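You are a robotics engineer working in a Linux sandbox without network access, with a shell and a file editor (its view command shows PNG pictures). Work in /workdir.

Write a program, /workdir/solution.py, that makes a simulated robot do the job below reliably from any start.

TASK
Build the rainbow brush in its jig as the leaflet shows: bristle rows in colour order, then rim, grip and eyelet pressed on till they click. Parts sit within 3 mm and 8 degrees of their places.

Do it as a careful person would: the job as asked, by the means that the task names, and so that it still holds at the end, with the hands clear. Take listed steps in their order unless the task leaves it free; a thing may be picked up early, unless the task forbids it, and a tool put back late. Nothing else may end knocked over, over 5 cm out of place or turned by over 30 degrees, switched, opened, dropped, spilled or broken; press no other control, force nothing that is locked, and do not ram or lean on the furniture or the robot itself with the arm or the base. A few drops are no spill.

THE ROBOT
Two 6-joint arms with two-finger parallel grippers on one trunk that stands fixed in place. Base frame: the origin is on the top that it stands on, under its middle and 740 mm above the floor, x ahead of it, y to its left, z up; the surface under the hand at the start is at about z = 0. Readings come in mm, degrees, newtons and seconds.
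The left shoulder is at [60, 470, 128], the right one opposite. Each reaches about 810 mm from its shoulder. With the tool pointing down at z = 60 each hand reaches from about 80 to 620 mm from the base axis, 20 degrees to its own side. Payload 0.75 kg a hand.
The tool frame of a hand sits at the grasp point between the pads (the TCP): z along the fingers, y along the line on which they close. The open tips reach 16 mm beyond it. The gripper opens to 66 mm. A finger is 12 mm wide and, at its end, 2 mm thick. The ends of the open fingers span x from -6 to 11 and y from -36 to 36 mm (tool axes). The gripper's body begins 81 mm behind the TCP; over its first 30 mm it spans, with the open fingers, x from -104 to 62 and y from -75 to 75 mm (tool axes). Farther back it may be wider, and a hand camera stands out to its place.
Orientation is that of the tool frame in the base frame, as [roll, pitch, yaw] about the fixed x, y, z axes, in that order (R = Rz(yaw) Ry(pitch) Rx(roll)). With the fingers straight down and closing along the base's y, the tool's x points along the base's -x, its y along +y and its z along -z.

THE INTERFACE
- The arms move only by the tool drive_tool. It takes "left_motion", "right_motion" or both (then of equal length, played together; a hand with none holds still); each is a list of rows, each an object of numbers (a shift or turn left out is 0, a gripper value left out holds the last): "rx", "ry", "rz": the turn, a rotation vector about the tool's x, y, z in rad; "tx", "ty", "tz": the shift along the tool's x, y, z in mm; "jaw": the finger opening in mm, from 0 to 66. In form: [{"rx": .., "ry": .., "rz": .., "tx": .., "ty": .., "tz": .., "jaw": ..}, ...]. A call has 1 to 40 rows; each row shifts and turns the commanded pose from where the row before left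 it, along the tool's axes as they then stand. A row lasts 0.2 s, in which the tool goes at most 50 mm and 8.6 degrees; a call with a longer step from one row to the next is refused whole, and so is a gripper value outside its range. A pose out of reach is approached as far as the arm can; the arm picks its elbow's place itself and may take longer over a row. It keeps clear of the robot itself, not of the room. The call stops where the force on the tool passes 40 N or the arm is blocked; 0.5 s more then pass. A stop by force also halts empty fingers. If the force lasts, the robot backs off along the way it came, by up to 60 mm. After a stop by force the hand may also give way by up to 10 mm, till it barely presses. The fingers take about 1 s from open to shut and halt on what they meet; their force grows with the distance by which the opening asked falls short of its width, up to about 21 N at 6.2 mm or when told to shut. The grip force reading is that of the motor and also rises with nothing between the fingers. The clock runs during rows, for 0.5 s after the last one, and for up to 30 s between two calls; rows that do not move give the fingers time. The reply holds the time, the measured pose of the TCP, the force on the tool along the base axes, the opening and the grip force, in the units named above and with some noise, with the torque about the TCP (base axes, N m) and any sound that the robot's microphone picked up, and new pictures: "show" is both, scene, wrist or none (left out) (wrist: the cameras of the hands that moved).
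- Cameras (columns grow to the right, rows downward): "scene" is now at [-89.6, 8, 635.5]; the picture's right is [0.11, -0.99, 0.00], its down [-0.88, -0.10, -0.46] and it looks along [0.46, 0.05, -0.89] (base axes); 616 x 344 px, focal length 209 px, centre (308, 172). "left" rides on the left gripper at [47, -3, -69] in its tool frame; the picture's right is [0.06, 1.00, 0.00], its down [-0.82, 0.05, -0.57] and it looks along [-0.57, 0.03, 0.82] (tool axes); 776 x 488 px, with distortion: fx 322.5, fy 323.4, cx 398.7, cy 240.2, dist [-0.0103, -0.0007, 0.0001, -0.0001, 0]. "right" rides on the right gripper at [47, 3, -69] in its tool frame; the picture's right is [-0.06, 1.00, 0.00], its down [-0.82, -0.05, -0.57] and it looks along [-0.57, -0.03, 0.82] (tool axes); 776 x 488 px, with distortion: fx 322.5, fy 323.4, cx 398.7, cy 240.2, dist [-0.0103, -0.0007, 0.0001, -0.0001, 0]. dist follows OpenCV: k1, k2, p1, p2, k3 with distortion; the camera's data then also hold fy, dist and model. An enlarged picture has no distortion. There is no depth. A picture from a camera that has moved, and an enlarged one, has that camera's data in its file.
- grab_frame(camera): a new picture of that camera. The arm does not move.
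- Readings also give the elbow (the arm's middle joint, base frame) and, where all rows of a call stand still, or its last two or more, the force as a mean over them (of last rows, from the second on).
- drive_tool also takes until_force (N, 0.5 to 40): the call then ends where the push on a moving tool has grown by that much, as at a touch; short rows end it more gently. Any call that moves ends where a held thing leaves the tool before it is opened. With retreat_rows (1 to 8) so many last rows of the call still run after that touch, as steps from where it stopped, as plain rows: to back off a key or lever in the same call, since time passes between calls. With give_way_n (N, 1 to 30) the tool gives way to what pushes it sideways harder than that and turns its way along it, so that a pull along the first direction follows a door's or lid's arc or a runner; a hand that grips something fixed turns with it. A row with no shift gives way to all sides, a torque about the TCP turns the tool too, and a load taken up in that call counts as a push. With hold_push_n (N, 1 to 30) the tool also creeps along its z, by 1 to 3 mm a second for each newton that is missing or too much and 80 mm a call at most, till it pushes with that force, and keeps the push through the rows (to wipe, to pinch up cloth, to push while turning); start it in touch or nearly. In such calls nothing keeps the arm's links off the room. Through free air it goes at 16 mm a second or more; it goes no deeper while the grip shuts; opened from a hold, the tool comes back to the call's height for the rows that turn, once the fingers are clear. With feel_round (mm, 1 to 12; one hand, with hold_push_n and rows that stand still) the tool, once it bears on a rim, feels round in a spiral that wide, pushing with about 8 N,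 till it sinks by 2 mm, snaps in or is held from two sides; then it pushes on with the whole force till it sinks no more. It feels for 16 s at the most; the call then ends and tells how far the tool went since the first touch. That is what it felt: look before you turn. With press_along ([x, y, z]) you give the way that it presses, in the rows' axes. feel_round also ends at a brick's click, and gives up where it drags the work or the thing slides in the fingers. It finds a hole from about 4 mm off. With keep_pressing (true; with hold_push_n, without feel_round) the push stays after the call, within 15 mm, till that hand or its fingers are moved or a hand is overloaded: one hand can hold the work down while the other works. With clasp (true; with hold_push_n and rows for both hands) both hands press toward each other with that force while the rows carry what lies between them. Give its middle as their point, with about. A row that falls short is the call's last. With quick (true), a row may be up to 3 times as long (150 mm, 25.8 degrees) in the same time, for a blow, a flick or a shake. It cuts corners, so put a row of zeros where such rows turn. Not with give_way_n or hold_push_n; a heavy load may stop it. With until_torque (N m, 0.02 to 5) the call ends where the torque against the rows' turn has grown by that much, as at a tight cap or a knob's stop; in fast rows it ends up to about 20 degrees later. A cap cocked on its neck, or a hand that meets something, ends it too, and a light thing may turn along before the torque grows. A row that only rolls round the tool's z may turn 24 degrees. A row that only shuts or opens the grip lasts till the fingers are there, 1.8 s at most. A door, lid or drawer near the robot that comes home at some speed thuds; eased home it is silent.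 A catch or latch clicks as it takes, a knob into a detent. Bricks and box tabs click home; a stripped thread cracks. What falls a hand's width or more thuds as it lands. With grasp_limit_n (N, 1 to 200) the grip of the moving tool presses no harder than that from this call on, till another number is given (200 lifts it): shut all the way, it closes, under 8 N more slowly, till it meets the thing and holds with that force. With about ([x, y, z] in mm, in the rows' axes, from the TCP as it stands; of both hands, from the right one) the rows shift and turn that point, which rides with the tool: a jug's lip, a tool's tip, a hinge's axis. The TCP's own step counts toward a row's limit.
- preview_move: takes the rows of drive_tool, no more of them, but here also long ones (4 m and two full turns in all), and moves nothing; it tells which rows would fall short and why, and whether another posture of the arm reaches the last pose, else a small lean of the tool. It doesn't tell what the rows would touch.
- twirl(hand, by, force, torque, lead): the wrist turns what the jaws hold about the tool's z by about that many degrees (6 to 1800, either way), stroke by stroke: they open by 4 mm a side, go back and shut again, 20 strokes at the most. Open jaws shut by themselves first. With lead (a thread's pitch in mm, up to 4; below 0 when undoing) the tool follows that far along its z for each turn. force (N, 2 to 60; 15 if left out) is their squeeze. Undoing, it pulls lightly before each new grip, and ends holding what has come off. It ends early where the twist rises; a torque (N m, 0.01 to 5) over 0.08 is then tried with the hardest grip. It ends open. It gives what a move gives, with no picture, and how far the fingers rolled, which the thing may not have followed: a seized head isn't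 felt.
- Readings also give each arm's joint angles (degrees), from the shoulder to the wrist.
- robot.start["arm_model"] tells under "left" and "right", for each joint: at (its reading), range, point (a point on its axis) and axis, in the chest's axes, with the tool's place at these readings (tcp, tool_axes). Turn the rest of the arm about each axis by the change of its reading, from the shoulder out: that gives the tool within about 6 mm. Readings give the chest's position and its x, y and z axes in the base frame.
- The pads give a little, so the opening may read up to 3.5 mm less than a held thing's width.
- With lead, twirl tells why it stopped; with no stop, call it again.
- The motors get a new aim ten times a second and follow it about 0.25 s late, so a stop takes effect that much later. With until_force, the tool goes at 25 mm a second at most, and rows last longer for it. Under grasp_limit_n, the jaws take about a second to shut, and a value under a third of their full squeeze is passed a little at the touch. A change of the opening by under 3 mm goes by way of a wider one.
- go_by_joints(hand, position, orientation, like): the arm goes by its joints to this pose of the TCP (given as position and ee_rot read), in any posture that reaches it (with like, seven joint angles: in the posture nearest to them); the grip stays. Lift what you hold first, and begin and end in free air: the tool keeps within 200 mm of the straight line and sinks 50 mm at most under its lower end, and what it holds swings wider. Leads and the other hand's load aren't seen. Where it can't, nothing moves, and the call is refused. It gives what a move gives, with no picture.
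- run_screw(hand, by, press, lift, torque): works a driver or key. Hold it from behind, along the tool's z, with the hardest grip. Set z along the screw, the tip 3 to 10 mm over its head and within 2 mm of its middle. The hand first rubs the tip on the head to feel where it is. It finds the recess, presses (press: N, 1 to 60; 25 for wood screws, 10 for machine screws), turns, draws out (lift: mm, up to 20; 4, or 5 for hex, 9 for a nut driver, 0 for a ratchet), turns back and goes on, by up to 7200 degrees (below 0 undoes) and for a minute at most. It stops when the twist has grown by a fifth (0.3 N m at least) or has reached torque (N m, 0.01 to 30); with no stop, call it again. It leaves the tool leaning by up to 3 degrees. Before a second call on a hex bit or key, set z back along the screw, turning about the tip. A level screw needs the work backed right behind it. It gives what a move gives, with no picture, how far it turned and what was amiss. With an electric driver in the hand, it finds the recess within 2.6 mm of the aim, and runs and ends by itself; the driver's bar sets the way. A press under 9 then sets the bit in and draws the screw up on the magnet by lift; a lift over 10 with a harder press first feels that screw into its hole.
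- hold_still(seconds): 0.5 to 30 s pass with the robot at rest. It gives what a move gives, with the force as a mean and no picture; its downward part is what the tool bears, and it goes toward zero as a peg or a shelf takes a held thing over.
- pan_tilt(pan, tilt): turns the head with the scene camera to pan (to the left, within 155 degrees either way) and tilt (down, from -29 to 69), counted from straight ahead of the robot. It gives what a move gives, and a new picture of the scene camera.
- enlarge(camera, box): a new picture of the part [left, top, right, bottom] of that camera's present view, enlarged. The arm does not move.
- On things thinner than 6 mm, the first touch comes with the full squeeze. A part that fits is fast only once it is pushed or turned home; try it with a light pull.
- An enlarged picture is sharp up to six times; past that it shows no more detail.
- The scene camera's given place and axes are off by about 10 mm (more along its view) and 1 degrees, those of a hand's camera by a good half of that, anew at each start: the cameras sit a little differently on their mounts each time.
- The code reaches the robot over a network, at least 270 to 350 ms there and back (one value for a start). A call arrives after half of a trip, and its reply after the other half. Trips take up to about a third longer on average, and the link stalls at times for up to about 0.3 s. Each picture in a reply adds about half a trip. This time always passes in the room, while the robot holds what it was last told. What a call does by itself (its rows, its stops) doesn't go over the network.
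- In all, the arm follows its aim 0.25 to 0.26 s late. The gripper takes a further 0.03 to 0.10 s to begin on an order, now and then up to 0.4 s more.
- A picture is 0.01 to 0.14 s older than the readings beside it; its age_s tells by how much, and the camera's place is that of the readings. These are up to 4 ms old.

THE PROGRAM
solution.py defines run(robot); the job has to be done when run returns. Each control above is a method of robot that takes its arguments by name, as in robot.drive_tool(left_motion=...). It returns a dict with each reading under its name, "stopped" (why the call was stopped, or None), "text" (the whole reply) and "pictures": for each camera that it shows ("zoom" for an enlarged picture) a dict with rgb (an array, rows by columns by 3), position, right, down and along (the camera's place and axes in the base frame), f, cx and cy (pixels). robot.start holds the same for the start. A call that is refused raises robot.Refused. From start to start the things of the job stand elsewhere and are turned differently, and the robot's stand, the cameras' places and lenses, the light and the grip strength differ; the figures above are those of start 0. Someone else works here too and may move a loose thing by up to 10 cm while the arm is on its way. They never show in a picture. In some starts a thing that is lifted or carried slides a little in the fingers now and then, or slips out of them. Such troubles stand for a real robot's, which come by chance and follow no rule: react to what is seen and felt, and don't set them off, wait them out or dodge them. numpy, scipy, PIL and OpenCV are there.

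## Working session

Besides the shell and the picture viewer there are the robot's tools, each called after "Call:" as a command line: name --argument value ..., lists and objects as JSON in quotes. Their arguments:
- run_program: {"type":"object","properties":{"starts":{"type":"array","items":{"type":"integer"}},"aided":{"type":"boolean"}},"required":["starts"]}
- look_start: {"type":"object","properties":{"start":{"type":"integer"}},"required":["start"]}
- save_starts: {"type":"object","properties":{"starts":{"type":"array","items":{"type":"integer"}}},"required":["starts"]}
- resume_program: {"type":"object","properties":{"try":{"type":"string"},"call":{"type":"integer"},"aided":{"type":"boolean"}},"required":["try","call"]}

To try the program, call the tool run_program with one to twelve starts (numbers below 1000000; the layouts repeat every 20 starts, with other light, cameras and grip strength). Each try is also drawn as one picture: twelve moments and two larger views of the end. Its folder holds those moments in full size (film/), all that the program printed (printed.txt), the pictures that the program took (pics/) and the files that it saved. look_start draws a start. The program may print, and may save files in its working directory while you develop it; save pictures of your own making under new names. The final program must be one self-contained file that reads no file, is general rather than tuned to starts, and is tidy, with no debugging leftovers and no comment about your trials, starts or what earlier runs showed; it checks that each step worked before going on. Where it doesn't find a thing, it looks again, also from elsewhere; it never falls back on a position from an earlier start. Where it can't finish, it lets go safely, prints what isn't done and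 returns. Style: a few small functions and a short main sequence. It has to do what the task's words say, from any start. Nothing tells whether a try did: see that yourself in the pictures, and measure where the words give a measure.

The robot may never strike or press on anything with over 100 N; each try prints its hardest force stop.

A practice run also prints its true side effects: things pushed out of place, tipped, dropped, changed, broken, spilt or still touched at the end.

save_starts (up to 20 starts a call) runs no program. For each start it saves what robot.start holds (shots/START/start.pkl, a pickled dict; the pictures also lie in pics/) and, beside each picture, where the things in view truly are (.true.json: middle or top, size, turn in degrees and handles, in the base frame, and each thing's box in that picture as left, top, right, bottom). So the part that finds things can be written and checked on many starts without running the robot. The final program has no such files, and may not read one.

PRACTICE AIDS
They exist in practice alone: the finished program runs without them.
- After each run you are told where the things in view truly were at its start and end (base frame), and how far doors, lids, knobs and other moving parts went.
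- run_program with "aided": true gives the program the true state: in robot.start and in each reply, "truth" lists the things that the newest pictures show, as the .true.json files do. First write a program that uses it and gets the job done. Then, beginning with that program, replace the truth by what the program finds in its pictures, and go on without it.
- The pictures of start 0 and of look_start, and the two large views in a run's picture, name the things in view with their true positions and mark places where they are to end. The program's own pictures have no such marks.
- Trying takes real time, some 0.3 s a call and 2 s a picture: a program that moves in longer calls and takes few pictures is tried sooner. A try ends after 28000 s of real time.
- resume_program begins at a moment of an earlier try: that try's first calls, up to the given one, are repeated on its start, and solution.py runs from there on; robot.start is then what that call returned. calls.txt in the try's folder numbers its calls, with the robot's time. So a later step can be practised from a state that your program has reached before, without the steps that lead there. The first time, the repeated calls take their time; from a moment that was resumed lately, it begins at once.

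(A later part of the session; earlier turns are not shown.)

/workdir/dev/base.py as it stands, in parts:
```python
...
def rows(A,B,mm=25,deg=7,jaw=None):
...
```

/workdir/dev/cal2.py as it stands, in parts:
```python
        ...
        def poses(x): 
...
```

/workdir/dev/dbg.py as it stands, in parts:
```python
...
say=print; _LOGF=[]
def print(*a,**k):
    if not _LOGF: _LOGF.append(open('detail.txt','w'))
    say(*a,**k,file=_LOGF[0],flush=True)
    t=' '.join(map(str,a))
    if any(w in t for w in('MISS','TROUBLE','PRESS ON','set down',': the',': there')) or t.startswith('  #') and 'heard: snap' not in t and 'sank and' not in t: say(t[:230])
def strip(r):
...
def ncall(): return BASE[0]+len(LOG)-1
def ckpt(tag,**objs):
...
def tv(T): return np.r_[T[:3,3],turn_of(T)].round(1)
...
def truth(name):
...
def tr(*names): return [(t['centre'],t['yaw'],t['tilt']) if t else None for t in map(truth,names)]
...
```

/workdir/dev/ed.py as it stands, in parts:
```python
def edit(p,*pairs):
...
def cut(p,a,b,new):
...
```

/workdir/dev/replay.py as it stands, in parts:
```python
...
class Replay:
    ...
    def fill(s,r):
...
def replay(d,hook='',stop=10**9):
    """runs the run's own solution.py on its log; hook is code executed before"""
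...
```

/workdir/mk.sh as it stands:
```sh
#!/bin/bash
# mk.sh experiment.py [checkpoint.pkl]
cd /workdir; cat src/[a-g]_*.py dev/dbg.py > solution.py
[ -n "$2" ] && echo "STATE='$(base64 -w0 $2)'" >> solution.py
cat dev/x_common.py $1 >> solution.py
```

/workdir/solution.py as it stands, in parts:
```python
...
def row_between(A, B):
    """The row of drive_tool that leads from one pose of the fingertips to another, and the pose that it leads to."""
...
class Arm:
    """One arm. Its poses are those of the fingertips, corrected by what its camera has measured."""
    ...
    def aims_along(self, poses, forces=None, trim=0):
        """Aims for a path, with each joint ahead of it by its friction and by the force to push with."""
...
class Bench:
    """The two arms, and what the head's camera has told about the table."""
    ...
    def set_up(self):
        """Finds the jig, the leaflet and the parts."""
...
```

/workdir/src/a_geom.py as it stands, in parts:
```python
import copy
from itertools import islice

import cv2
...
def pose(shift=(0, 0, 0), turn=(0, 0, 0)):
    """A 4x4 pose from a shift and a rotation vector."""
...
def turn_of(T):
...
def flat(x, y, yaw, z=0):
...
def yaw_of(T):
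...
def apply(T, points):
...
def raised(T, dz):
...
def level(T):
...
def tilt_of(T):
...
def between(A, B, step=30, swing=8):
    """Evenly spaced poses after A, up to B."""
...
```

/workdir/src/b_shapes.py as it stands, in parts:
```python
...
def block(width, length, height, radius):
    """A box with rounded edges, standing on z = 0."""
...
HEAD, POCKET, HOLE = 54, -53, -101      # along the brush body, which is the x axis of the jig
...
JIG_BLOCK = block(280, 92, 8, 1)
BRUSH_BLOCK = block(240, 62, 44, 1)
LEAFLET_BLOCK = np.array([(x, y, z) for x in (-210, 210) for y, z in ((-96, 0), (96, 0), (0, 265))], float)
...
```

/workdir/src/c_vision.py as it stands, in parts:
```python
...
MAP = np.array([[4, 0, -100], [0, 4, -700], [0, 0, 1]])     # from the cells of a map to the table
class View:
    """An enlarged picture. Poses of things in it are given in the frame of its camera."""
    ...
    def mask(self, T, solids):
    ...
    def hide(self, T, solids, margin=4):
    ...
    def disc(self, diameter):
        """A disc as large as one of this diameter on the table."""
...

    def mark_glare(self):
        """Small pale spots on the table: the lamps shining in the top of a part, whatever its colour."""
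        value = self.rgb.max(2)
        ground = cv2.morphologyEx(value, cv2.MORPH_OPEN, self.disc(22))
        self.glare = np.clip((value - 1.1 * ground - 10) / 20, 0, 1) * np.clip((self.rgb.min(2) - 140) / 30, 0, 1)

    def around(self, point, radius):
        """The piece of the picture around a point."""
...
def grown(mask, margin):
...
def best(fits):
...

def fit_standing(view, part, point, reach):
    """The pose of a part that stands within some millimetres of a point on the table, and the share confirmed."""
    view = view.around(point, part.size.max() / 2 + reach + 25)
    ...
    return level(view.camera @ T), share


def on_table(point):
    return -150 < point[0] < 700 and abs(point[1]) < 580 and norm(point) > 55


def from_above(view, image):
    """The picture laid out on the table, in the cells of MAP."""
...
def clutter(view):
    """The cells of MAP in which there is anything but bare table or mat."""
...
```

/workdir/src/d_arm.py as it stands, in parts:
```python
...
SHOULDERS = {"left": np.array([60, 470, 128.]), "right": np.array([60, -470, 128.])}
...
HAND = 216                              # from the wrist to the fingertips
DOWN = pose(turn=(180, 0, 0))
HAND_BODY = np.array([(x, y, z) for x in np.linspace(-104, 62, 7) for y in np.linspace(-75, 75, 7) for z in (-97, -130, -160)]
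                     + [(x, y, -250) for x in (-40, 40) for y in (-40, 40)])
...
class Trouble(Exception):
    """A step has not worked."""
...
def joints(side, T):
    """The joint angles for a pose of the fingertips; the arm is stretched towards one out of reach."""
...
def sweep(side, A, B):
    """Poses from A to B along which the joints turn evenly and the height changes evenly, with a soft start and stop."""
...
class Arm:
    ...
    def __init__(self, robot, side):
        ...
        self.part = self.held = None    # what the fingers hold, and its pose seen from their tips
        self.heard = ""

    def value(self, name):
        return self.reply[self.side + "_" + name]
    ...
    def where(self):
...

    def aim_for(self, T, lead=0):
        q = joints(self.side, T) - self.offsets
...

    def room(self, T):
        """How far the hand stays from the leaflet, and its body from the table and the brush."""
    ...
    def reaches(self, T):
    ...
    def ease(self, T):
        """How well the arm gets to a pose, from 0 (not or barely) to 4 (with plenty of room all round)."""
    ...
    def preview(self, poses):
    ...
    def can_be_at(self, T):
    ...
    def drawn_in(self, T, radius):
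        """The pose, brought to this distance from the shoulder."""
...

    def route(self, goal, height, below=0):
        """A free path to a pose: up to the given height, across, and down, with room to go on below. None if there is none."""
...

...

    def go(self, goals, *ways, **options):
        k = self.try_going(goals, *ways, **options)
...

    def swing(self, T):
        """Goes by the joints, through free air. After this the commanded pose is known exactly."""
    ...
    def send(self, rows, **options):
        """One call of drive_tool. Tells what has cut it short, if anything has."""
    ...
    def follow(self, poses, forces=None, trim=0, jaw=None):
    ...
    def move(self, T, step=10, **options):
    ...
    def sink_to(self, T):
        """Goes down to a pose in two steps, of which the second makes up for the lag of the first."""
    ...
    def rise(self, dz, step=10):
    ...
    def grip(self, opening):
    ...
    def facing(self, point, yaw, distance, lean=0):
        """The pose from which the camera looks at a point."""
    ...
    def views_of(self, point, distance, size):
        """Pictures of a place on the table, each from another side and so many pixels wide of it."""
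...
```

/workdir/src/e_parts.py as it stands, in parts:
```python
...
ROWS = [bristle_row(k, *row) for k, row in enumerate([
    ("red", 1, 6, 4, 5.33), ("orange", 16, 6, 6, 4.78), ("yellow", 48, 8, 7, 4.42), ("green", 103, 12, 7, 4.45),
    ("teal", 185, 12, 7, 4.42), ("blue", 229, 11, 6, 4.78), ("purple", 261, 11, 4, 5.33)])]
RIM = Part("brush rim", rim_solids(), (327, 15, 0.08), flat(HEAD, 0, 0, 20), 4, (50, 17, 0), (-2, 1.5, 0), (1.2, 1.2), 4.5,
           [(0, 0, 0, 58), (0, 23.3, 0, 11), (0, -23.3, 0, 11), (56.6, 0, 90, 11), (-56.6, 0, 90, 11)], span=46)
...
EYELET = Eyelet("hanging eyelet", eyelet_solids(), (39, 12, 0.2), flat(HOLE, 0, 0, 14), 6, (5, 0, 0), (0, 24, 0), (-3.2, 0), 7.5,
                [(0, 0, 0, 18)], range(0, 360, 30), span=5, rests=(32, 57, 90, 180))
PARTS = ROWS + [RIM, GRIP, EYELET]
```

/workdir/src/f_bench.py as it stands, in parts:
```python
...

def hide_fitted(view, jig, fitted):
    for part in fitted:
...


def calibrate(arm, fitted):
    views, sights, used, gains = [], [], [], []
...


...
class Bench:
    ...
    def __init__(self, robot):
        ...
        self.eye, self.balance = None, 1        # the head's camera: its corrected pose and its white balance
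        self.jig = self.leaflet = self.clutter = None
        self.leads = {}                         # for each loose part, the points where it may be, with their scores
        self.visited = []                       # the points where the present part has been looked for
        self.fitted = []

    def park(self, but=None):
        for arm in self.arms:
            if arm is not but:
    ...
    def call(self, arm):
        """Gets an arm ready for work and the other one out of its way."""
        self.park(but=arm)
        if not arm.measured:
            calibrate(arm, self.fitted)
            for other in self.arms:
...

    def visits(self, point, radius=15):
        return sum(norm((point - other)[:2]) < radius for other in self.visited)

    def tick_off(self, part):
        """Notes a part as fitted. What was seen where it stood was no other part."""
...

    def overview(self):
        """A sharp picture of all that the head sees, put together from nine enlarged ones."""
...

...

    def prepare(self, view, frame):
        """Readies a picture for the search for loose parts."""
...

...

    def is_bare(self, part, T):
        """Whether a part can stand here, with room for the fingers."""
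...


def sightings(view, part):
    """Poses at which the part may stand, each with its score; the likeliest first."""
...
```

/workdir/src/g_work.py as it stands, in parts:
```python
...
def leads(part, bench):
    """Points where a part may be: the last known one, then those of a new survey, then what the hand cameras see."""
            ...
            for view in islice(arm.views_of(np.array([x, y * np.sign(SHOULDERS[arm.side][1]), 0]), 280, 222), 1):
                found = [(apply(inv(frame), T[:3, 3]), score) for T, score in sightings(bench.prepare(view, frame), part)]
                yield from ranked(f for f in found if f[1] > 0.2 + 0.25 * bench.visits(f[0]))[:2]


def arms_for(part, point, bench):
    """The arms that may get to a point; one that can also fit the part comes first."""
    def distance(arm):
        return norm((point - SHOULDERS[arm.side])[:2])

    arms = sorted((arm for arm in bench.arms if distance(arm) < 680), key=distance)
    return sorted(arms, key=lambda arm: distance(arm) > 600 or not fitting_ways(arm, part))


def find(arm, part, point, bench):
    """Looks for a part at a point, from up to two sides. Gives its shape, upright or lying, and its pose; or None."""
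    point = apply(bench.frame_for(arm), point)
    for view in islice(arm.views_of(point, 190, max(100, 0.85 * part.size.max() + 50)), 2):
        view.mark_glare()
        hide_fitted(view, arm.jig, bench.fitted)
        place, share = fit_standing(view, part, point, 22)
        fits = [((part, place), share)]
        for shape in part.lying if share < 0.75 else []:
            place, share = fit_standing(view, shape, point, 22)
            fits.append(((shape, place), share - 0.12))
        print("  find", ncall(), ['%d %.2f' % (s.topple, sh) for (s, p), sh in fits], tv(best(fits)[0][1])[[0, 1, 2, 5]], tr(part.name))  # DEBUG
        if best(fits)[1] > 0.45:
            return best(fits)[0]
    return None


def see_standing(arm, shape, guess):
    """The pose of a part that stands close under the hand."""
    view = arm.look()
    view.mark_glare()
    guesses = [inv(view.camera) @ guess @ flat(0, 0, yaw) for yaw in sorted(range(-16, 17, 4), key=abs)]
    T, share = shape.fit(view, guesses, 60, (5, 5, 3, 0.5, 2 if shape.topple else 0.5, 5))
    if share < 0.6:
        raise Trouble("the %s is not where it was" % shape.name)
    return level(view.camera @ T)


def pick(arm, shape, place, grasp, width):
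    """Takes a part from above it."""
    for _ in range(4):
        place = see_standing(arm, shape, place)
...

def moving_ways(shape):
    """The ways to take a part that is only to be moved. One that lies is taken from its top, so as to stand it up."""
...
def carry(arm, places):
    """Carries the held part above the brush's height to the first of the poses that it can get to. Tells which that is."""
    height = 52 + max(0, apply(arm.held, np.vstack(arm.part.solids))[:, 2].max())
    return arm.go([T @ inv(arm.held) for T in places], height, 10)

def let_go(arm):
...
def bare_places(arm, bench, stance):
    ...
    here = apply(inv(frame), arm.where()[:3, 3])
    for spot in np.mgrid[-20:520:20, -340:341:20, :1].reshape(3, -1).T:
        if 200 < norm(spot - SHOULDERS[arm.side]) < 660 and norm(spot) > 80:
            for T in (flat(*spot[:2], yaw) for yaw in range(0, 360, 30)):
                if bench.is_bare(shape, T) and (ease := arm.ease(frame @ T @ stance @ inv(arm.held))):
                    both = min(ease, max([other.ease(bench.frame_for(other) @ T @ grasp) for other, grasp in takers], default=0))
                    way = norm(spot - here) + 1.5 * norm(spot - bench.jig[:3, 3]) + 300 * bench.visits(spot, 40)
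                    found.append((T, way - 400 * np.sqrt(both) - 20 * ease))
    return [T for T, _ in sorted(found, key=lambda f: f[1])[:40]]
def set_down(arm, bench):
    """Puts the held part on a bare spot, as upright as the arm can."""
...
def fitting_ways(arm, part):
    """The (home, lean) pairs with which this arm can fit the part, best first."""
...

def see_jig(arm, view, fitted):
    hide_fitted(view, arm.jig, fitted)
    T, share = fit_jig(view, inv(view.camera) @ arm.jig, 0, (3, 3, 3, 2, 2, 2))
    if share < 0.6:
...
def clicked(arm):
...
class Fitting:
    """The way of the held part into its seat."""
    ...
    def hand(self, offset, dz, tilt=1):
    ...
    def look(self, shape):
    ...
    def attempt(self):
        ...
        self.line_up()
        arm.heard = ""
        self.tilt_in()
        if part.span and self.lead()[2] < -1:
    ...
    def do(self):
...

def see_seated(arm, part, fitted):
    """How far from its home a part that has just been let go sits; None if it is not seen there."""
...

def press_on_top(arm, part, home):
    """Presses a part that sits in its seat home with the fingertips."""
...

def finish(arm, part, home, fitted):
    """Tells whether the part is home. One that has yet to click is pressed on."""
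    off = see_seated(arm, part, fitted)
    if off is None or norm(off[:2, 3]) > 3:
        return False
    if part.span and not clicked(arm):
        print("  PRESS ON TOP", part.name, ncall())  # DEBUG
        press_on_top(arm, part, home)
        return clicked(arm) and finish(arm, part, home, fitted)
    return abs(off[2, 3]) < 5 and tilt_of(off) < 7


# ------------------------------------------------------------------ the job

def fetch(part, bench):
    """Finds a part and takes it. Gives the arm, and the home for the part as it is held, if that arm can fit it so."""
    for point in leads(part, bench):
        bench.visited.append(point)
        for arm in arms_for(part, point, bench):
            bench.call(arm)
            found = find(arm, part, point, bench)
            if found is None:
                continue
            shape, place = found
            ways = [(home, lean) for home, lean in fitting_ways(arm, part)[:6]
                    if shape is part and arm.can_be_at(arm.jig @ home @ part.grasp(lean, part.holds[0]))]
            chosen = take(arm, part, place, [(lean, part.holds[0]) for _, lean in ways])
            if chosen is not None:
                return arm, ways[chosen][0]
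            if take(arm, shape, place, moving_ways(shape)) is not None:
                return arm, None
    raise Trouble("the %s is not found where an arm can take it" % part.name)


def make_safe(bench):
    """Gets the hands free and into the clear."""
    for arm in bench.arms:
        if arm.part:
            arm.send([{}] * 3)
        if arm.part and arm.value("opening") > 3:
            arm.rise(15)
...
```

```bash
cd /workdir && cat > /tmp/ed1.py <<'E'
exec(open('dev/ed.py').read())
# ---- arm
edit('src/d_arm.py',
('''        self.heard = ""

    def value''','''        self.missed = []                # the ways of taking a part that have failed since one last worked
        self.heard = ""                 # the sounds since the last part was fitted

    def value'''),
('''    def aim_for(self''','''    def solids(self):
        """The room that the arm takes up, at the most."""
        T, cube = self.where(), block(130, 130, 130, 1) - (0, 0, 65)
        ends = SHOULDERS[self.side], self.value("elbow"), apply(T, (0, 0, -HAND)), T[:3, 3]
        return [np.vstack([a + cube, b + cube]) for a, b in zip(ends, ends[1:])] + [apply(T, HAND_BODY)]

    def aim_for(self'''))
cut('src/d_arm.py','    def route(self','    def go(self','''    def paths(self, goal, height, below):
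        """Free paths to a pose: up to the given height, across, and down, with room to go on below."""
        further = [pose((x, y, -below)) @ goal for x, y in ((0, 0), (3, 0), (0, 3), (-3, 0), (0, -3))] if below else []
        for radius in (None, 400, 320, 240) if self.reaches(goal) and self.can_be_at(raised(goal, -below)) else ():
            start = self.where()
            A, B = (raised(T, max(0, height - T[2, 3])) for T in (start, goal))
            stops = [A, B] if radius is None else [A, self.drawn_in(A, radius), self.drawn_in(B, radius), B]
            path = between(start, A, 15) + sum((sweep(self.side, *leg) for leg in zip(stops, stops[1:])), [])
            path += between(B, goal, 12)
            if min(map(self.room, path)) > min(14, self.room(start) - 2) and "fall short" not in self.preview(path + further):
                yield path

    def try_going(self, goals, height=65, below=0, **options):
        """Goes to the first of the poses to which there is a free path. Tells which that is, or gives None."""
        for k, goal in enumerate(goals):
            for path in self.paths(goal, height, below):
                try:
                    self.follow(path, **options)
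                    return k
                except Trouble:
                    if self.reply["stopped"]:
                        raise
                    self.swing(self.where())
        return None

''')
edit('src/e_parts.py',('(1.2, 1.2), 4.5,','(1.2, 1.2), 3,'))
# ---- vision
edit('src/c_vision.py',
('''    def mark_glare(self):
        """Small pale spots on the table: the lamps shining in the top of a part, whatever its colour."""
        value = self.rgb.max(2)
        ground = cv2.morphologyEx(value, cv2.MORPH_OPEN, self.disc(22))
        self.glare = np.clip((value - 1.1 * ground - 10) / 20, 0, 1) * np.clip((self.rgb.min(2) - 140) / 30, 0, 1)
''','''    def mark_glare(self, jig):
        """Small pale spots beside the jig: the lamps shining in the top of a part, whatever its colour."""
        value = self.rgb.max(2)
        ground = cv2.morphologyEx(value, cv2.MORPH_OPEN, self.disc(22))
        self.glare = np.clip((value - 1.1 * ground - 10) / 20, 0, 1) * np.clip((self.rgb.min(2) - 140) / 30, 0, 1)
        self.glare *= 1 - grown(self.mask(inv(self.camera) @ jig, [JIG_BLOCK, BRUSH_BLOCK]), 2)

    def without(self, parts, jig, margin=8):
        """A copy in which these parts are marked as hiding things, where they are when fitted."""
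        rest = copy.copy(self)
        rest.hidden = self.hidden.copy()
        for part in parts:
            rest.hide(inv(self.camera) @ jig @ part.home, part.solids, margin)
        return rest
'''),
('''def on_table(point):''','''def fit_askew(view, part, point):
    """The same for a part that has fallen onto something, and lies higher than the table or aslant."""
    view = view.around(point, part.size.max() / 2 + 70)
    tilts = [(0, 0, 0)] + [axis * angle for axis in np.eye(3)[:2] for angle in (-26, -13, 13, 26)]
    guesses = [inv(view.camera) @ flat(*point[:2], yaw, z) @ pose(turn=tilt)
               for z in (8, 22, 38) for tilt in tilts for yaw in range(0, 360 // len(part.turns), 12)]
    T, share = part.fit(view, guesses, int(40 * view.f / guesses[0][2, 3]), (9,) * 6)
    return view.camera @ T, share


def on_table(point):'''))
# ---- bench
cut('src/f_bench.py','def hide_fitted','def calibrate(arm, fitted)','')
edit('src/f_bench.py',
('def calibrate(arm, fitted):','def calibrate(arm):'),
('calibrate(arm, self.fitted)','calibrate(arm)'),
('''        self.jig = self.leaflet = self.clutter = None
''','''        self.jig = self.leaflet = None
        self.clutter = True                     # the cells of MAP that are not known to be bare
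'''),
('''        self.park(but=arm)
''','''        self.park(but=arm)
        self.scan()
'''),
('''        self.visited = []

    def frame_for''','''        self.visited = []
        for arm in self.arms:
            arm.heard, arm.missed = "", []

    def frame_for'''),
('''    def overview(self):''','''    def distance(self, arm, point):
        return norm((apply(self.frame_for(arm), point) - SHOULDERS[arm.side])[:2])

    def overview(self):'''))
cut('src/f_bench.py','    def prepare(self','    def is_bare','''    def scan(self):
        """Notes where the table is bare. What the arms hide stays as it was last seen."""
        view = View(self.robot.grab_frame(camera="scene")["pictures"]["scene"])
        view.camera = self.eye
        for arm in self.arms:
            view.hide(inv(self.eye), arm.solids(), 1)
        self.clutter = np.where(from_above(view, view.hidden), self.clutter, clutter(view))

    def prepare(self, view, frame):
        """Readies a picture for the search for loose parts."""
        view.mark_glare(frame @ self.jig)
        view.hide(inv(view.camera) @ frame @ self.leaflet, [LEAFLET_BLOCK], 8)
        return view

    def view_for(self, part, view, frame):
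        """The picture less the fitted parts that are of much the same colour as this one."""
        return view.without([other for other in self.fitted if abs(other.hue - part.hue) < 20], frame @ self.jig, 3)

    def survey(self, picture=None):
        """Finds out anew where the loose parts may be."""
        self.park()
        view = View(picture or self.overview(), self.balance)
        view.camera = self.eye
        self.prepare(view, np.eye(4))
        for part in sorted(self.loose(), key=lambda part: -part.size.max()):
            fits = sightings(self.view_for(part, view, np.eye(4)), part)
            self.leads[part] = [(T[:3, 3] * (1, 1, 0), score) for T, score in fits]
            if fits and fits[0][1] > 0.3 and part is not ROWS[2]:
                view.hide(inv(view.camera) @ fits[0][0], part.solids, 2)
        print("survey", ncall(), {p.name[:5]: (self.leads[p][0][0][:2].round().tolist(), len(self.leads[p])) if self.leads[p] else None for p in PARTS if p not in self.fitted})  # DEBUG

''')
edit('src/f_bench.py',('''    def visits(self''','''    def loose(self):
        return [part for part in PARTS if part not in self.fitted]

    def visits(self'''))
# ---- work
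g='src/g_work.py'
edit(g,
('''                found = [(apply(inv(frame), T[:3, 3]), score) for T, score in sightings(bench.prepare(view, frame), part)]
''','''                fits = sightings(bench.view_for(part, bench.prepare(view, frame), frame), part)
                found = [(apply(inv(frame), T[:3, 3]), score) for T, score in fits]
'''))
cut(g,'def arms_for','def moving_ways','''def arms_for(part, point, bench):
    """The arms that may get to a point; one that can also fit the part comes first."""
    arms = sorted((arm for arm in bench.arms if bench.distance(arm, point) < FAR + 50), key=lambda arm: bench.distance(arm, point))
    return sorted(arms, key=lambda arm: bench.distance(arm, point) > FAR or not fitting_ways(arm, part))


def find(arm, part, point, bench):
    """Looks for a part at a point, from up to two sides. Gives its shape, upright or lying, and its pose; or None."""
    frame = bench.frame_for(arm)
    point = apply(frame, point)
    for view in islice(arm.views_of(point, 190, max(100, 0.85 * part.size.max() + 50)), 2):
        view, fits = bench.view_for(part, bench.prepare(view, frame), frame), []
        dump(view, part, point, arm)  # DEBUG
        for fit, doubt in ((fit_standing, 0), (fit_askew, 0.12)):
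            for shape in [part] + part.lying:
                if not fits or best(fits)[1] < 0.75:
                    place, share = fit(view, shape, point)
                    fits.append(((shape, place), share - doubt - 0.12 * (shape is not part and part is EYELET)))
        print("  find", ncall(), ['%d %.2f' % (s.topple, sh) for (s, p), sh in fits], tv(best(fits)[0][1]), "tilt %.0f" % tilt_of(best(fits)[0][1]), tr(part.name))  # DEBUG
        if best(fits)[1] > 0.45:
            return best(fits)[0]
    return None


def see_standing(arm, shape, guess):
    """The pose of a part that stands close under the hand."""
    view, askew = arm.look(), tilt_of(guess) > 0.5
    view.mark_glare(arm.jig)
    guesses = [inv(view.camera) @ guess @ flat(0, 0, yaw) for yaw in sorted(range(-16, 17, 4), key=abs)]
    T, share = shape.fit(view, guesses, 60, (5,) * 6 if askew else (5, 5, 3, 0.5, 2 if shape.topple else 0.5, 5))
    if share < (0.5 if askew else 0.6):
        raise Trouble("the %s is not where it was" % shape.name)
    return view.camera @ T if askew else level(view.camera @ T)


def pick(arm, shape, place, grasp, width):
    """Takes a part from above it."""
    for _ in range(4):
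        place = see_standing(arm, shape, place)
        off = apply(inv(place), arm.where()[:3, 3]) - grasp[:3, 3]
        if norm(off[:2]) < 2.5 and off[2] < 24 and norm(turn_of(inv(place @ grasp) @ arm.where())) < 3:
            break
        arm.move(place @ raised(grasp, 18))
    arm.grip(width + 14)
    arm.sink_to(place @ grasp)
    held = inv(arm.where()) @ place
    arm.grip(0)
    print("  shut", ncall(), "width %.1f" % width, arm.value("opening"), tv(held @ grasp))  # DEBUG
    if not -5 < arm.value("opening") - width < 3:
        raise Trouble("the fingers have missed the " + shape.name)
    arm.part, arm.held = shape, pose((0, -(held @ grasp)[1, 3], 0)) @ held


def take(arm, shape, place, lean, hold):
    """Takes a part in a given way. Tells whether the arm could get there."""
    grasp = shape.grasp(lean, hold)
    places = sorted((place @ flat(0, 0, turn) for turn in shape.turns), key=lambda T: abs(joints(arm.side, T @ grasp)[5]))
    chosen = arm.try_going([T @ raised(grasp, 24) for T in places], below=28)
    if chosen is not None:
        arm.missed.append((lean, hold))
        pick(arm, shape, places[chosen], grasp, hold[3])
        arm.missed = []
    return chosen is not None


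''')
edit(g,
('''    height = 52 + max(0, apply(arm.held, np.vstack(arm.part.solids))[:, 2].max())
''','''    x, _, z = apply(arm.held, np.vstack(arm.part.solids)).T
    height = 56 + max(0, np.max(z + 0.3 * abs(x)))
'''),
('''    for spot in np.mgrid[-20:520:20, -340:341:20, :1].reshape(3, -1).T:
        if 200 < norm(spot - SHOULDERS[arm.side]) < 660 and norm(spot) > 80:
''','''    for spot in np.mgrid[-20:520:20, -520:521:20, :1].reshape(3, -1).T:
        if 170 < bench.distance(arm, spot) < FAR and norm(spot) > 80:
'''),
('''                    both = min(ease, max([other.ease(bench.frame_for(other) @ T @ grasp) for other, grasp in takers], default=0))
''','''                    both = min(ease, max([other.ease(bench.frame_for(other) @ T @ grasp) for other, grasp in takers
                                          if bench.distance(other, spot) < FAR], default=0))
'''),
('''def see_jig(arm, view, fitted):
    hide_fitted(view, arm.jig, fitted)
''','''def see_jig(arm, view, fitted):
    view = view.without(fitted, arm.jig)
'''),
('''        arm.heard = ""
''',''))
cut(g,'def see_seated','def press_on_top','''def see_seated(arm, parts, fitted):
    """How far from their homes some parts sit; None for one that is not seen there."""
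    view, offs = arm.look(), []
    see_jig(arm, view, fitted + parts)
    for part in parts:
        T, share = part.seated().fit(view, [inv(view.camera) @ arm.jig @ part.home], 16, (2, 2, 2, 2, 2, 2))
        off = inv(arm.jig @ part.home) @ view.camera @ T
        print("  home?", ncall(), "%.2f" % share, tv(off), tr(part.name, "brush body"))  # DEBUG
        offs.append(off if share > 0.5 else None)
    return offs


def in_seat(part, off):
    return off is not None and norm(off[:2, 3]) < 3 + part.size[0] / 60 and abs(off[2, 3]) < 5 + part.depth * bool(part.span) and tilt_of(off) < 7 + 13 * bool(part.span)


''')
cut(g,'def finish(',None,'''def finish(arm, part, home, fitted):
    """Tells whether a part that has just been let go is home. One that has yet to click is pressed on."""
    if clicked(arm):
        return True
    arm.grip(66)
    seated = in_seat(part, see_seated(arm, [part], fitted)[0])
    if seated and part.span:
        print("  PRESS ON TOP", part.name, ncall())  # DEBUG
        press_on_top(arm, part, home)
        return clicked(arm)
    return seated


def check_rows(bench):
    """Looks along the fitted rows, and notes as loose those that have been knocked out of their slots."""
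    arm = next(arm for arm in bench.arms[::-1] if arm.measured)
    bench.call(arm)
    head = apply(arm.jig, (HEAD, 0, 30))
    arm.go([arm.facing(head, yaw_of(arm.jig) + side * turn, 150, lean)
            for turn in (90, 105, 75, 125, 55) for lean in (0, -12, 12) for side in (-1, 1)], jaw=66)
    offs = see_seated(arm, bench.fitted, [])
    bench.fitted = [row for row, off in zip(bench.fitted, offs) if in_seat(row, off)]
    if len(bench.fitted) < len(offs): print("  TROUBLE rows out", [p.name for p in bench.loose()])  # DEBUG


# ------------------------------------------------------------------ the job

def fetch(part, bench):
    """Finds a part and takes it. Gives the arm, and the home for the part as it is held, if that arm can fit it so."""
    for point in leads(part, bench):
        bench.visited.append(point)
        for arm in arms_for(part, point, bench):
            bench.call(arm)
            found = find(arm, part, point, bench)
            if found is None:
                continue
            shape, place = found
            ways = [(lean, part.holds[0], home) for home, lean in fitting_ways(arm, part)[:6] if shape is part]
            ways += [(lean, hold, None) for lean, hold in moving_ways(shape)]
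            for lean, hold, home in sorted(ways, key=lambda way: arm.missed.count(way[:2])):
                if home is None or arm.can_be_at(arm.jig @ home @ part.grasp(lean, hold)):
                    if take(arm, shape, place, lean, hold):
                        return arm, home
    raise Trouble("the %s is not found where an arm can take it" % part.name)


def advance(part, bench):
    """Fits a part, or else moves it to where it can be taken better."""
    arm, home = fetch(part, bench)
    if home is None:
        return set_down(arm, bench)
    Fitting(arm, home, bench.fitted).do()
    if not finish(arm, part, home, bench.fitted):
        bench.leads[part] = [(apply(bench.jig @ part.home, (0, 0, part.depth / 2)), 1)]
        raise Trouble("the %s is not home" % part.name)
    bench.tick_off(part)


def make_safe(bench):
    """Gets the hands free and into the clear."""
    for arm in bench.arms:
        if arm.part:
            arm.send([{}] * 3)
        if arm.part and arm.value("opening") > 3 and not clicked(arm):
            arm.rise(15)
            set_down(arm, bench)
        elif arm.part or arm.stopped or arm.where()[2, 3] < 45:
            let_go(arm)


def build(bench):
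    """Fits the parts in their order. The rows are looked over after any trouble, and before the rim locks them in."""
    goes, unsure = Counter(), False
    while bench.loose():
        part = bench.loose()[0]
        if not goes[part]: print("==", part.name, ncall()); ckpt(part.name.split()[0 if part in ROWS else 1], b=bench)  # DEBUG
        goes[part] += 1
        if goes[part] > 12:
            raise Trouble("the %s could not be fitted" % part.name)
        try:
            make_safe(bench)
            if any(map(clicked, bench.arms)):
                bench.tick_off(part)
                continue
            if unsure and bench.fitted and RIM not in bench.fitted:
                check_rows(bench)
            part, unsure = bench.loose()[0], False
            advance(part, bench)
            unsure = part in ROWS and bench.loose()[0] is RIM
        except (Trouble, bench.robot.Refused) as trouble:
            print("%s: %s" % (part.name, trouble))
            print("  TROUBLE", ncall(), tr(part.name))  # DEBUG
            unsure = True
''')
edit('src/a_geom.py',('import copy\n','import copy\nfrom collections import Counter\n'))
edit('src/c_vision.py',('def fit_standing(view, part, point, reach):','def fit_standing(view, part, point, reach=22):'))
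edit('src/d_arm.py',('DOWN = pose','FAR = 640                               # the greatest distance from a shoulder at which a part is handled well\nDOWN = pose'))
E
python3 /tmp/ed1.py && cat >> dev/dbg.py <<'E'
def dump(v,p,point,arm):
    t=truth(p.name)
    pickle.dump(dict(rgb=np.clip(v.rgb,0,255).astype(np.uint8),f=v.f,centre=v.centre,camera=v.camera,hidden=v.hidden,part=p.name,point=point,jig=arm.jig,truth=t,body=truth('brush body')),open('f%04d.pkl'%ncall(),'wb')) if t and (t['tilt']>3 or DUMPALL[0]) else 0
DUMPALL=[False]
E
grep -n "hide_fitted\|\.route(" src/*.py
```

```text
(no output)
```

```bash
cd /workdir && cat > dev/drop.py <<'E'
# drops each chosen part once during a carry
DROP=dict(on=False,todo=set(),rng=None,jig=0.55)
_carry=carry; _follow=Arm.follow
def carry(arm,places):
    DROP['on']=arm.part.name in DROP['todo']
    try: return _carry(arm,places)
    finally: DROP['on']=False
def follow(self,poses,**o):
    if DROP['on'] and self.part and len(poses)>12:
        rng=DROP['rng']; z=np.array([T[2,3] for T in poses]); top=[k for k in range(2,len(poses)-2) if z[k]>z.max()-8]
        xy=abs(apply(inv(self.jig),[T[:3,3] for T in poses])[:,:2]); over=[k for k in top if xy[k,0]<150 and xy[k,1]<56]
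        if top:
            ks=over if over and rng.random()<DROP['jig'] else top
            k=max(0,int(rng.choice(ks))-2); rows=[]
            for aim in self.aims_along(poses[:k+4]):
                for a in between(self.aim,aim,45,8.3):
                    row,self.aim=row_between(self.aim,a); rows.append(row)
            rows[-4]['jaw']=min(66.,self.value('opening')+10)
            if len(rows)>40: self.send(rows[:-20]); rows=rows[-20:]
            self.send(rows); self.grip(0); DROP['todo'].discard(self.part.name); DROP['on']=False
            self.send([{}]*3); t=truth(self.part.name)
            say('  DROPPED',self.part.name,ncall(),'in jig',apply(inv(self.jig),t['centre']).round(),t['tilt'])
            self.reply=dict(self.reply,stopped='dropping'); self.stopped=True
            raise Trouble('dropped')
    return _follow(self,poses,**o)
Arm.follow=follow
_make_safe=make_safe
def make_safe(b):
    if ncall()>LIMIT: raise KeyboardInterrupt
    return _make_safe(b)
LIMIT=1300
E
cat dev/drop.py > dev/e26.py; cat >> dev/e26.py <<'E'
def main(robot):
    rng=DROP['rng']=np.random.default_rng(int(abs(robot.start['right_position'][0]*1000+robot.start['left_position'][1]*10)))
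    b=Bench(robot); b.set_up()
    if rng.random()<0.3:
        b.fitted=list(ROWS); globals()['check_rows']=lambda b: 0; DROP['todo']={p.name for p in PARTS[7:]}; say('no rows')
    else: DROP['todo']={p.name for p in PARTS}
    try: build(b)
    except Trouble as t: say(t)
    except KeyboardInterrupt: say('limit')
    say('fitted',len(b.fitted),'calls',ncall())
E
sed -i "s/if any(w in t for w in('MISS','TROUBLE','PRESS ON','set down',': the',': there'))/if any(w in t for w in('TROUBLE',': the',': there'))/" dev/dbg.py
./mk.sh dev/e26.py && python3 -m pyflakes solution.py 2>/dev/null | head; python3 -c "compile(open('/workdir/solution.py').read(),'s','exec')"
cat > /tmp/t3.py <<'E'
exec(open('/workdir/dev/lib.py').read()); exec(open('/workdir/dev/replay.py').read())
# smoke test of set_up, scan and bare_places with the new code
R=Replay('/workdir/runs/041_start113'); 
class Lax(Replay):
    def __getattr__(s,n):
        def g(**k):
            if n=='grab_frame':
                return dict(s.last)
            s.k+=1; assert s.L[s.k][0]==n,(s.k,n,s.L[s.k][0]); r=s.fill(s.L[s.k][2])
            if n=='pan_tilt': s.last=r
            return r
        return g
import time
for st in sys.argv[1:]:
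    b=Bench(Lax('/workdir/runs/041_start'+st)); b.robot.last=None; t=time.time(); b.set_up(); b.scan(); print(time.time()-t)
cv2.imwrite('/workdir/v/cl.png',cv2.resize((b.clutter*255).astype(np.uint8),None,fx=2,fy=2,interpolation=cv2.INTER_NEAREST).transpose(1,0)[::-1,::-1])
E
python3 /tmp/t3.py 103 106 107 108 110 111 112 114 115 116 117 113 | cut -c1-420
```

```text
survey -1 {'red b': ([67.0, 188.0], 1), 'orang': ([441.0, -118.0], 2), 'yello': ([191.0, 27.0], 5), 'green': ([96.0, -105.0], 1), 'teal ': ([442.0, -57.0], 1), 'blue ': ([230.0, -120.0], 1), 'purpl': ([397.0, 163.0], 1), 'brush': ([243.0, -218.0], 3), 'handl': ([140.0, 183.0], 4), 'hangi': ([110.0, -58.0], 10)}
7.087287187576294
survey -1 {'red b': ([314.0, 149.0], 1), 'orang': ([456.0, -45.0], 1), 'yello': ([206.0, 102.0], 4), 'green': ([473.0, -222.0], 1), 'teal ': ([233.0, 27.0], 1), 'blue ': ([539.0, -452.0], 1), 'purpl': ([412.0, 180.0], 1), 'brush': ([262.0, -196.0], 3), 'handl': ([410.0, 85.0], 2), 'hangi': ([395.0, -344.0], 8)}
6.079050779342651
survey -1 {'red b': ([308.0, 229.0], 1), 'orang': ([340.0, -254.0], 1), 'yello': ([68.0, 88.0], 2), 'green': ([149.0, -318.0], 1), 'teal ': ([256.0, 138.0], 1), 'blue ': ([205.0, -81.0], 1), 'purpl': ([111.0, 28.0], 1), 'brush': ([140.0, -214.0], 4), 'handl': ([279.0, 29.0], 4), 'hangi': ([146.0, -46.0], 5)}
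5.70972466468811
survey -1 {'red b': ([148.0, 71.0], 1), 'orang': ([387.0, -31.0], 1), 'yello': ([528.0, 279.0], 3), 'green': ([172.0, -151.0], 1), 'teal ': ([629.0, 211.0], 1), 'blue ': ([526.0, -27.0], 1), 'purpl': ([454.0, 108.0], 1), 'brush': ([567.0, -474.0], 3), 'handl': ([285.0, -99.0], 2), 'hangi': ([275.0, -181.0], 5)}
4.819010496139526
survey -1 {'red b': ([229.0, 146.0], 1), 'orang': ([428.0, -50.0], 1), 'yello': ([244.0, 82.0], 4), 'green': ([410.0, -399.0], 1), 'teal ': ([167.0, 26.0], 1), 'blue ': ([334.0, -214.0], 1), 'purpl': ([422.0, 36.0], 1), 'brush': ([190.0, -118.0], 3), 'handl': ([368.0, 294.0], 3), 'hangi': ([244.0, 80.0], 9)}
6.261422872543335
survey -1 {'red b': ([210.0, -131.0], 1), 'orang': ([6.0, -142.0], 2), 'yello': ([225.0, 134.0], 6), 'green': ([7.0, -256.0], 1), 'teal ': ([105.0, 228.0], 1), 'blue ': ([282.0, -317.0], 1), 'purpl': ([164.0, 96.0], 1), 'brush': ([-77.0, -355.0], 4), 'handl': ([227.0, 45.0], 3), 'hangi': ([95.0, -314.0], 6)}
6.360067129135132
survey -1 {'red b': ([231.0, 173.0], 1), 'orang': ([36.0, -89.0], 1), 'yello': ([272.0, 93.0], 4), 'green': ([128.0, -114.0], 1), 'teal ': ([121.0, 295.0], 1), 'blue ': ([156.0, -255.0], 1), 'purpl': ([271.0, -92.0], 1), 'brush': ([-29.0, -276.0], 3), 'handl': ([112.0, 215.0], 2), 'hangi': ([118.0, -9.0], 10)}
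5.646118640899658
survey -1 {'red b': ([301.0, 190.0], 1), 'orang': ([202.0, 95.0], 2), 'yello': ([256.0, 429.0], 4), 'green': ([172.0, -355.0], 1), 'teal ': ([99.0, 288.0], 1), 'blue ': ([394.0, -109.0], 1), 'purpl': ([258.0, 301.0], 1), 'brush': ([109.0, -182.0], 3), 'handl': ([204.0, -17.0], 2), 'hangi': ([399.0, -53.0], 7)}
6.152578115463257
survey -1 {'red b': ([386.0, 338.0], 1), 'orang': ([436.0, -40.0], 1), 'yello': ([228.0, -39.0], 5), 'green': ([485.0, -416.0], 1), 'teal ': ([225.0, 14.0], 1), 'blue ': ([313.0, -347.0], 1), 'purpl': ([251.0, 98.0], 1), 'brush': ([276.0, -482.0], 3), 'handl': ([402.0, 162.0], 2), 'hangi': ([466.0, -199.0], 10)}
6.352710247039795
survey -1 {'red b': ([386.0, 60.0], 1), 'orang': ([71.0, -289.0], 2), 'yello': ([354.0, 144.0], 5), 'green': ([256.0, -362.0], 4), 'teal ': ([151.0, 89.0], 1), 'blue ': ([472.0, -158.0], 1), 'purpl': ([178.0, -25.0], 1), 'brush': ([173.0, -199.0], 3), 'handl': ([156.0, -85.0], 2), 'hangi': ([466.0, -422.0], 10)}
6.9099531173706055
survey -1 {'red b': ([411.0, 211.0], 1), 'orang': ([132.0, -265.0], 2), 'yello': ([303.0, 54.0], 4), 'green': ([330.0, -287.0], 1), 'teal ': ([212.0, 183.0], 1), 'blue ': ([317.0, -357.0], 1), 'purpl': ([146.0, 240.0], 1), 'brush': ([269.0, -131.0], 3), 'handl': ([87.0, -135.0], 4), 'hangi': ([-27.0, -188.0], 10)}
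6.3405773639678955
survey -1 {'red b': ([262.0, 10.0], 1), 'orang': ([115.0, -158.0], 1), 'yello': ([227.0, 93.0], 8), 'green': ([359.0, -355.0], 1), 'teal ': ([66.0, 91.0], 1), 'blue ': ([17.0, -80.0], 1), 'purpl': ([269.0, 345.0], 1), 'brush': ([152.0, -323.0], 4), 'handl': ([108.0, -5.0], 4), 'hangi': ([19.0, -328.0], 10)}
7.733023643493652
```

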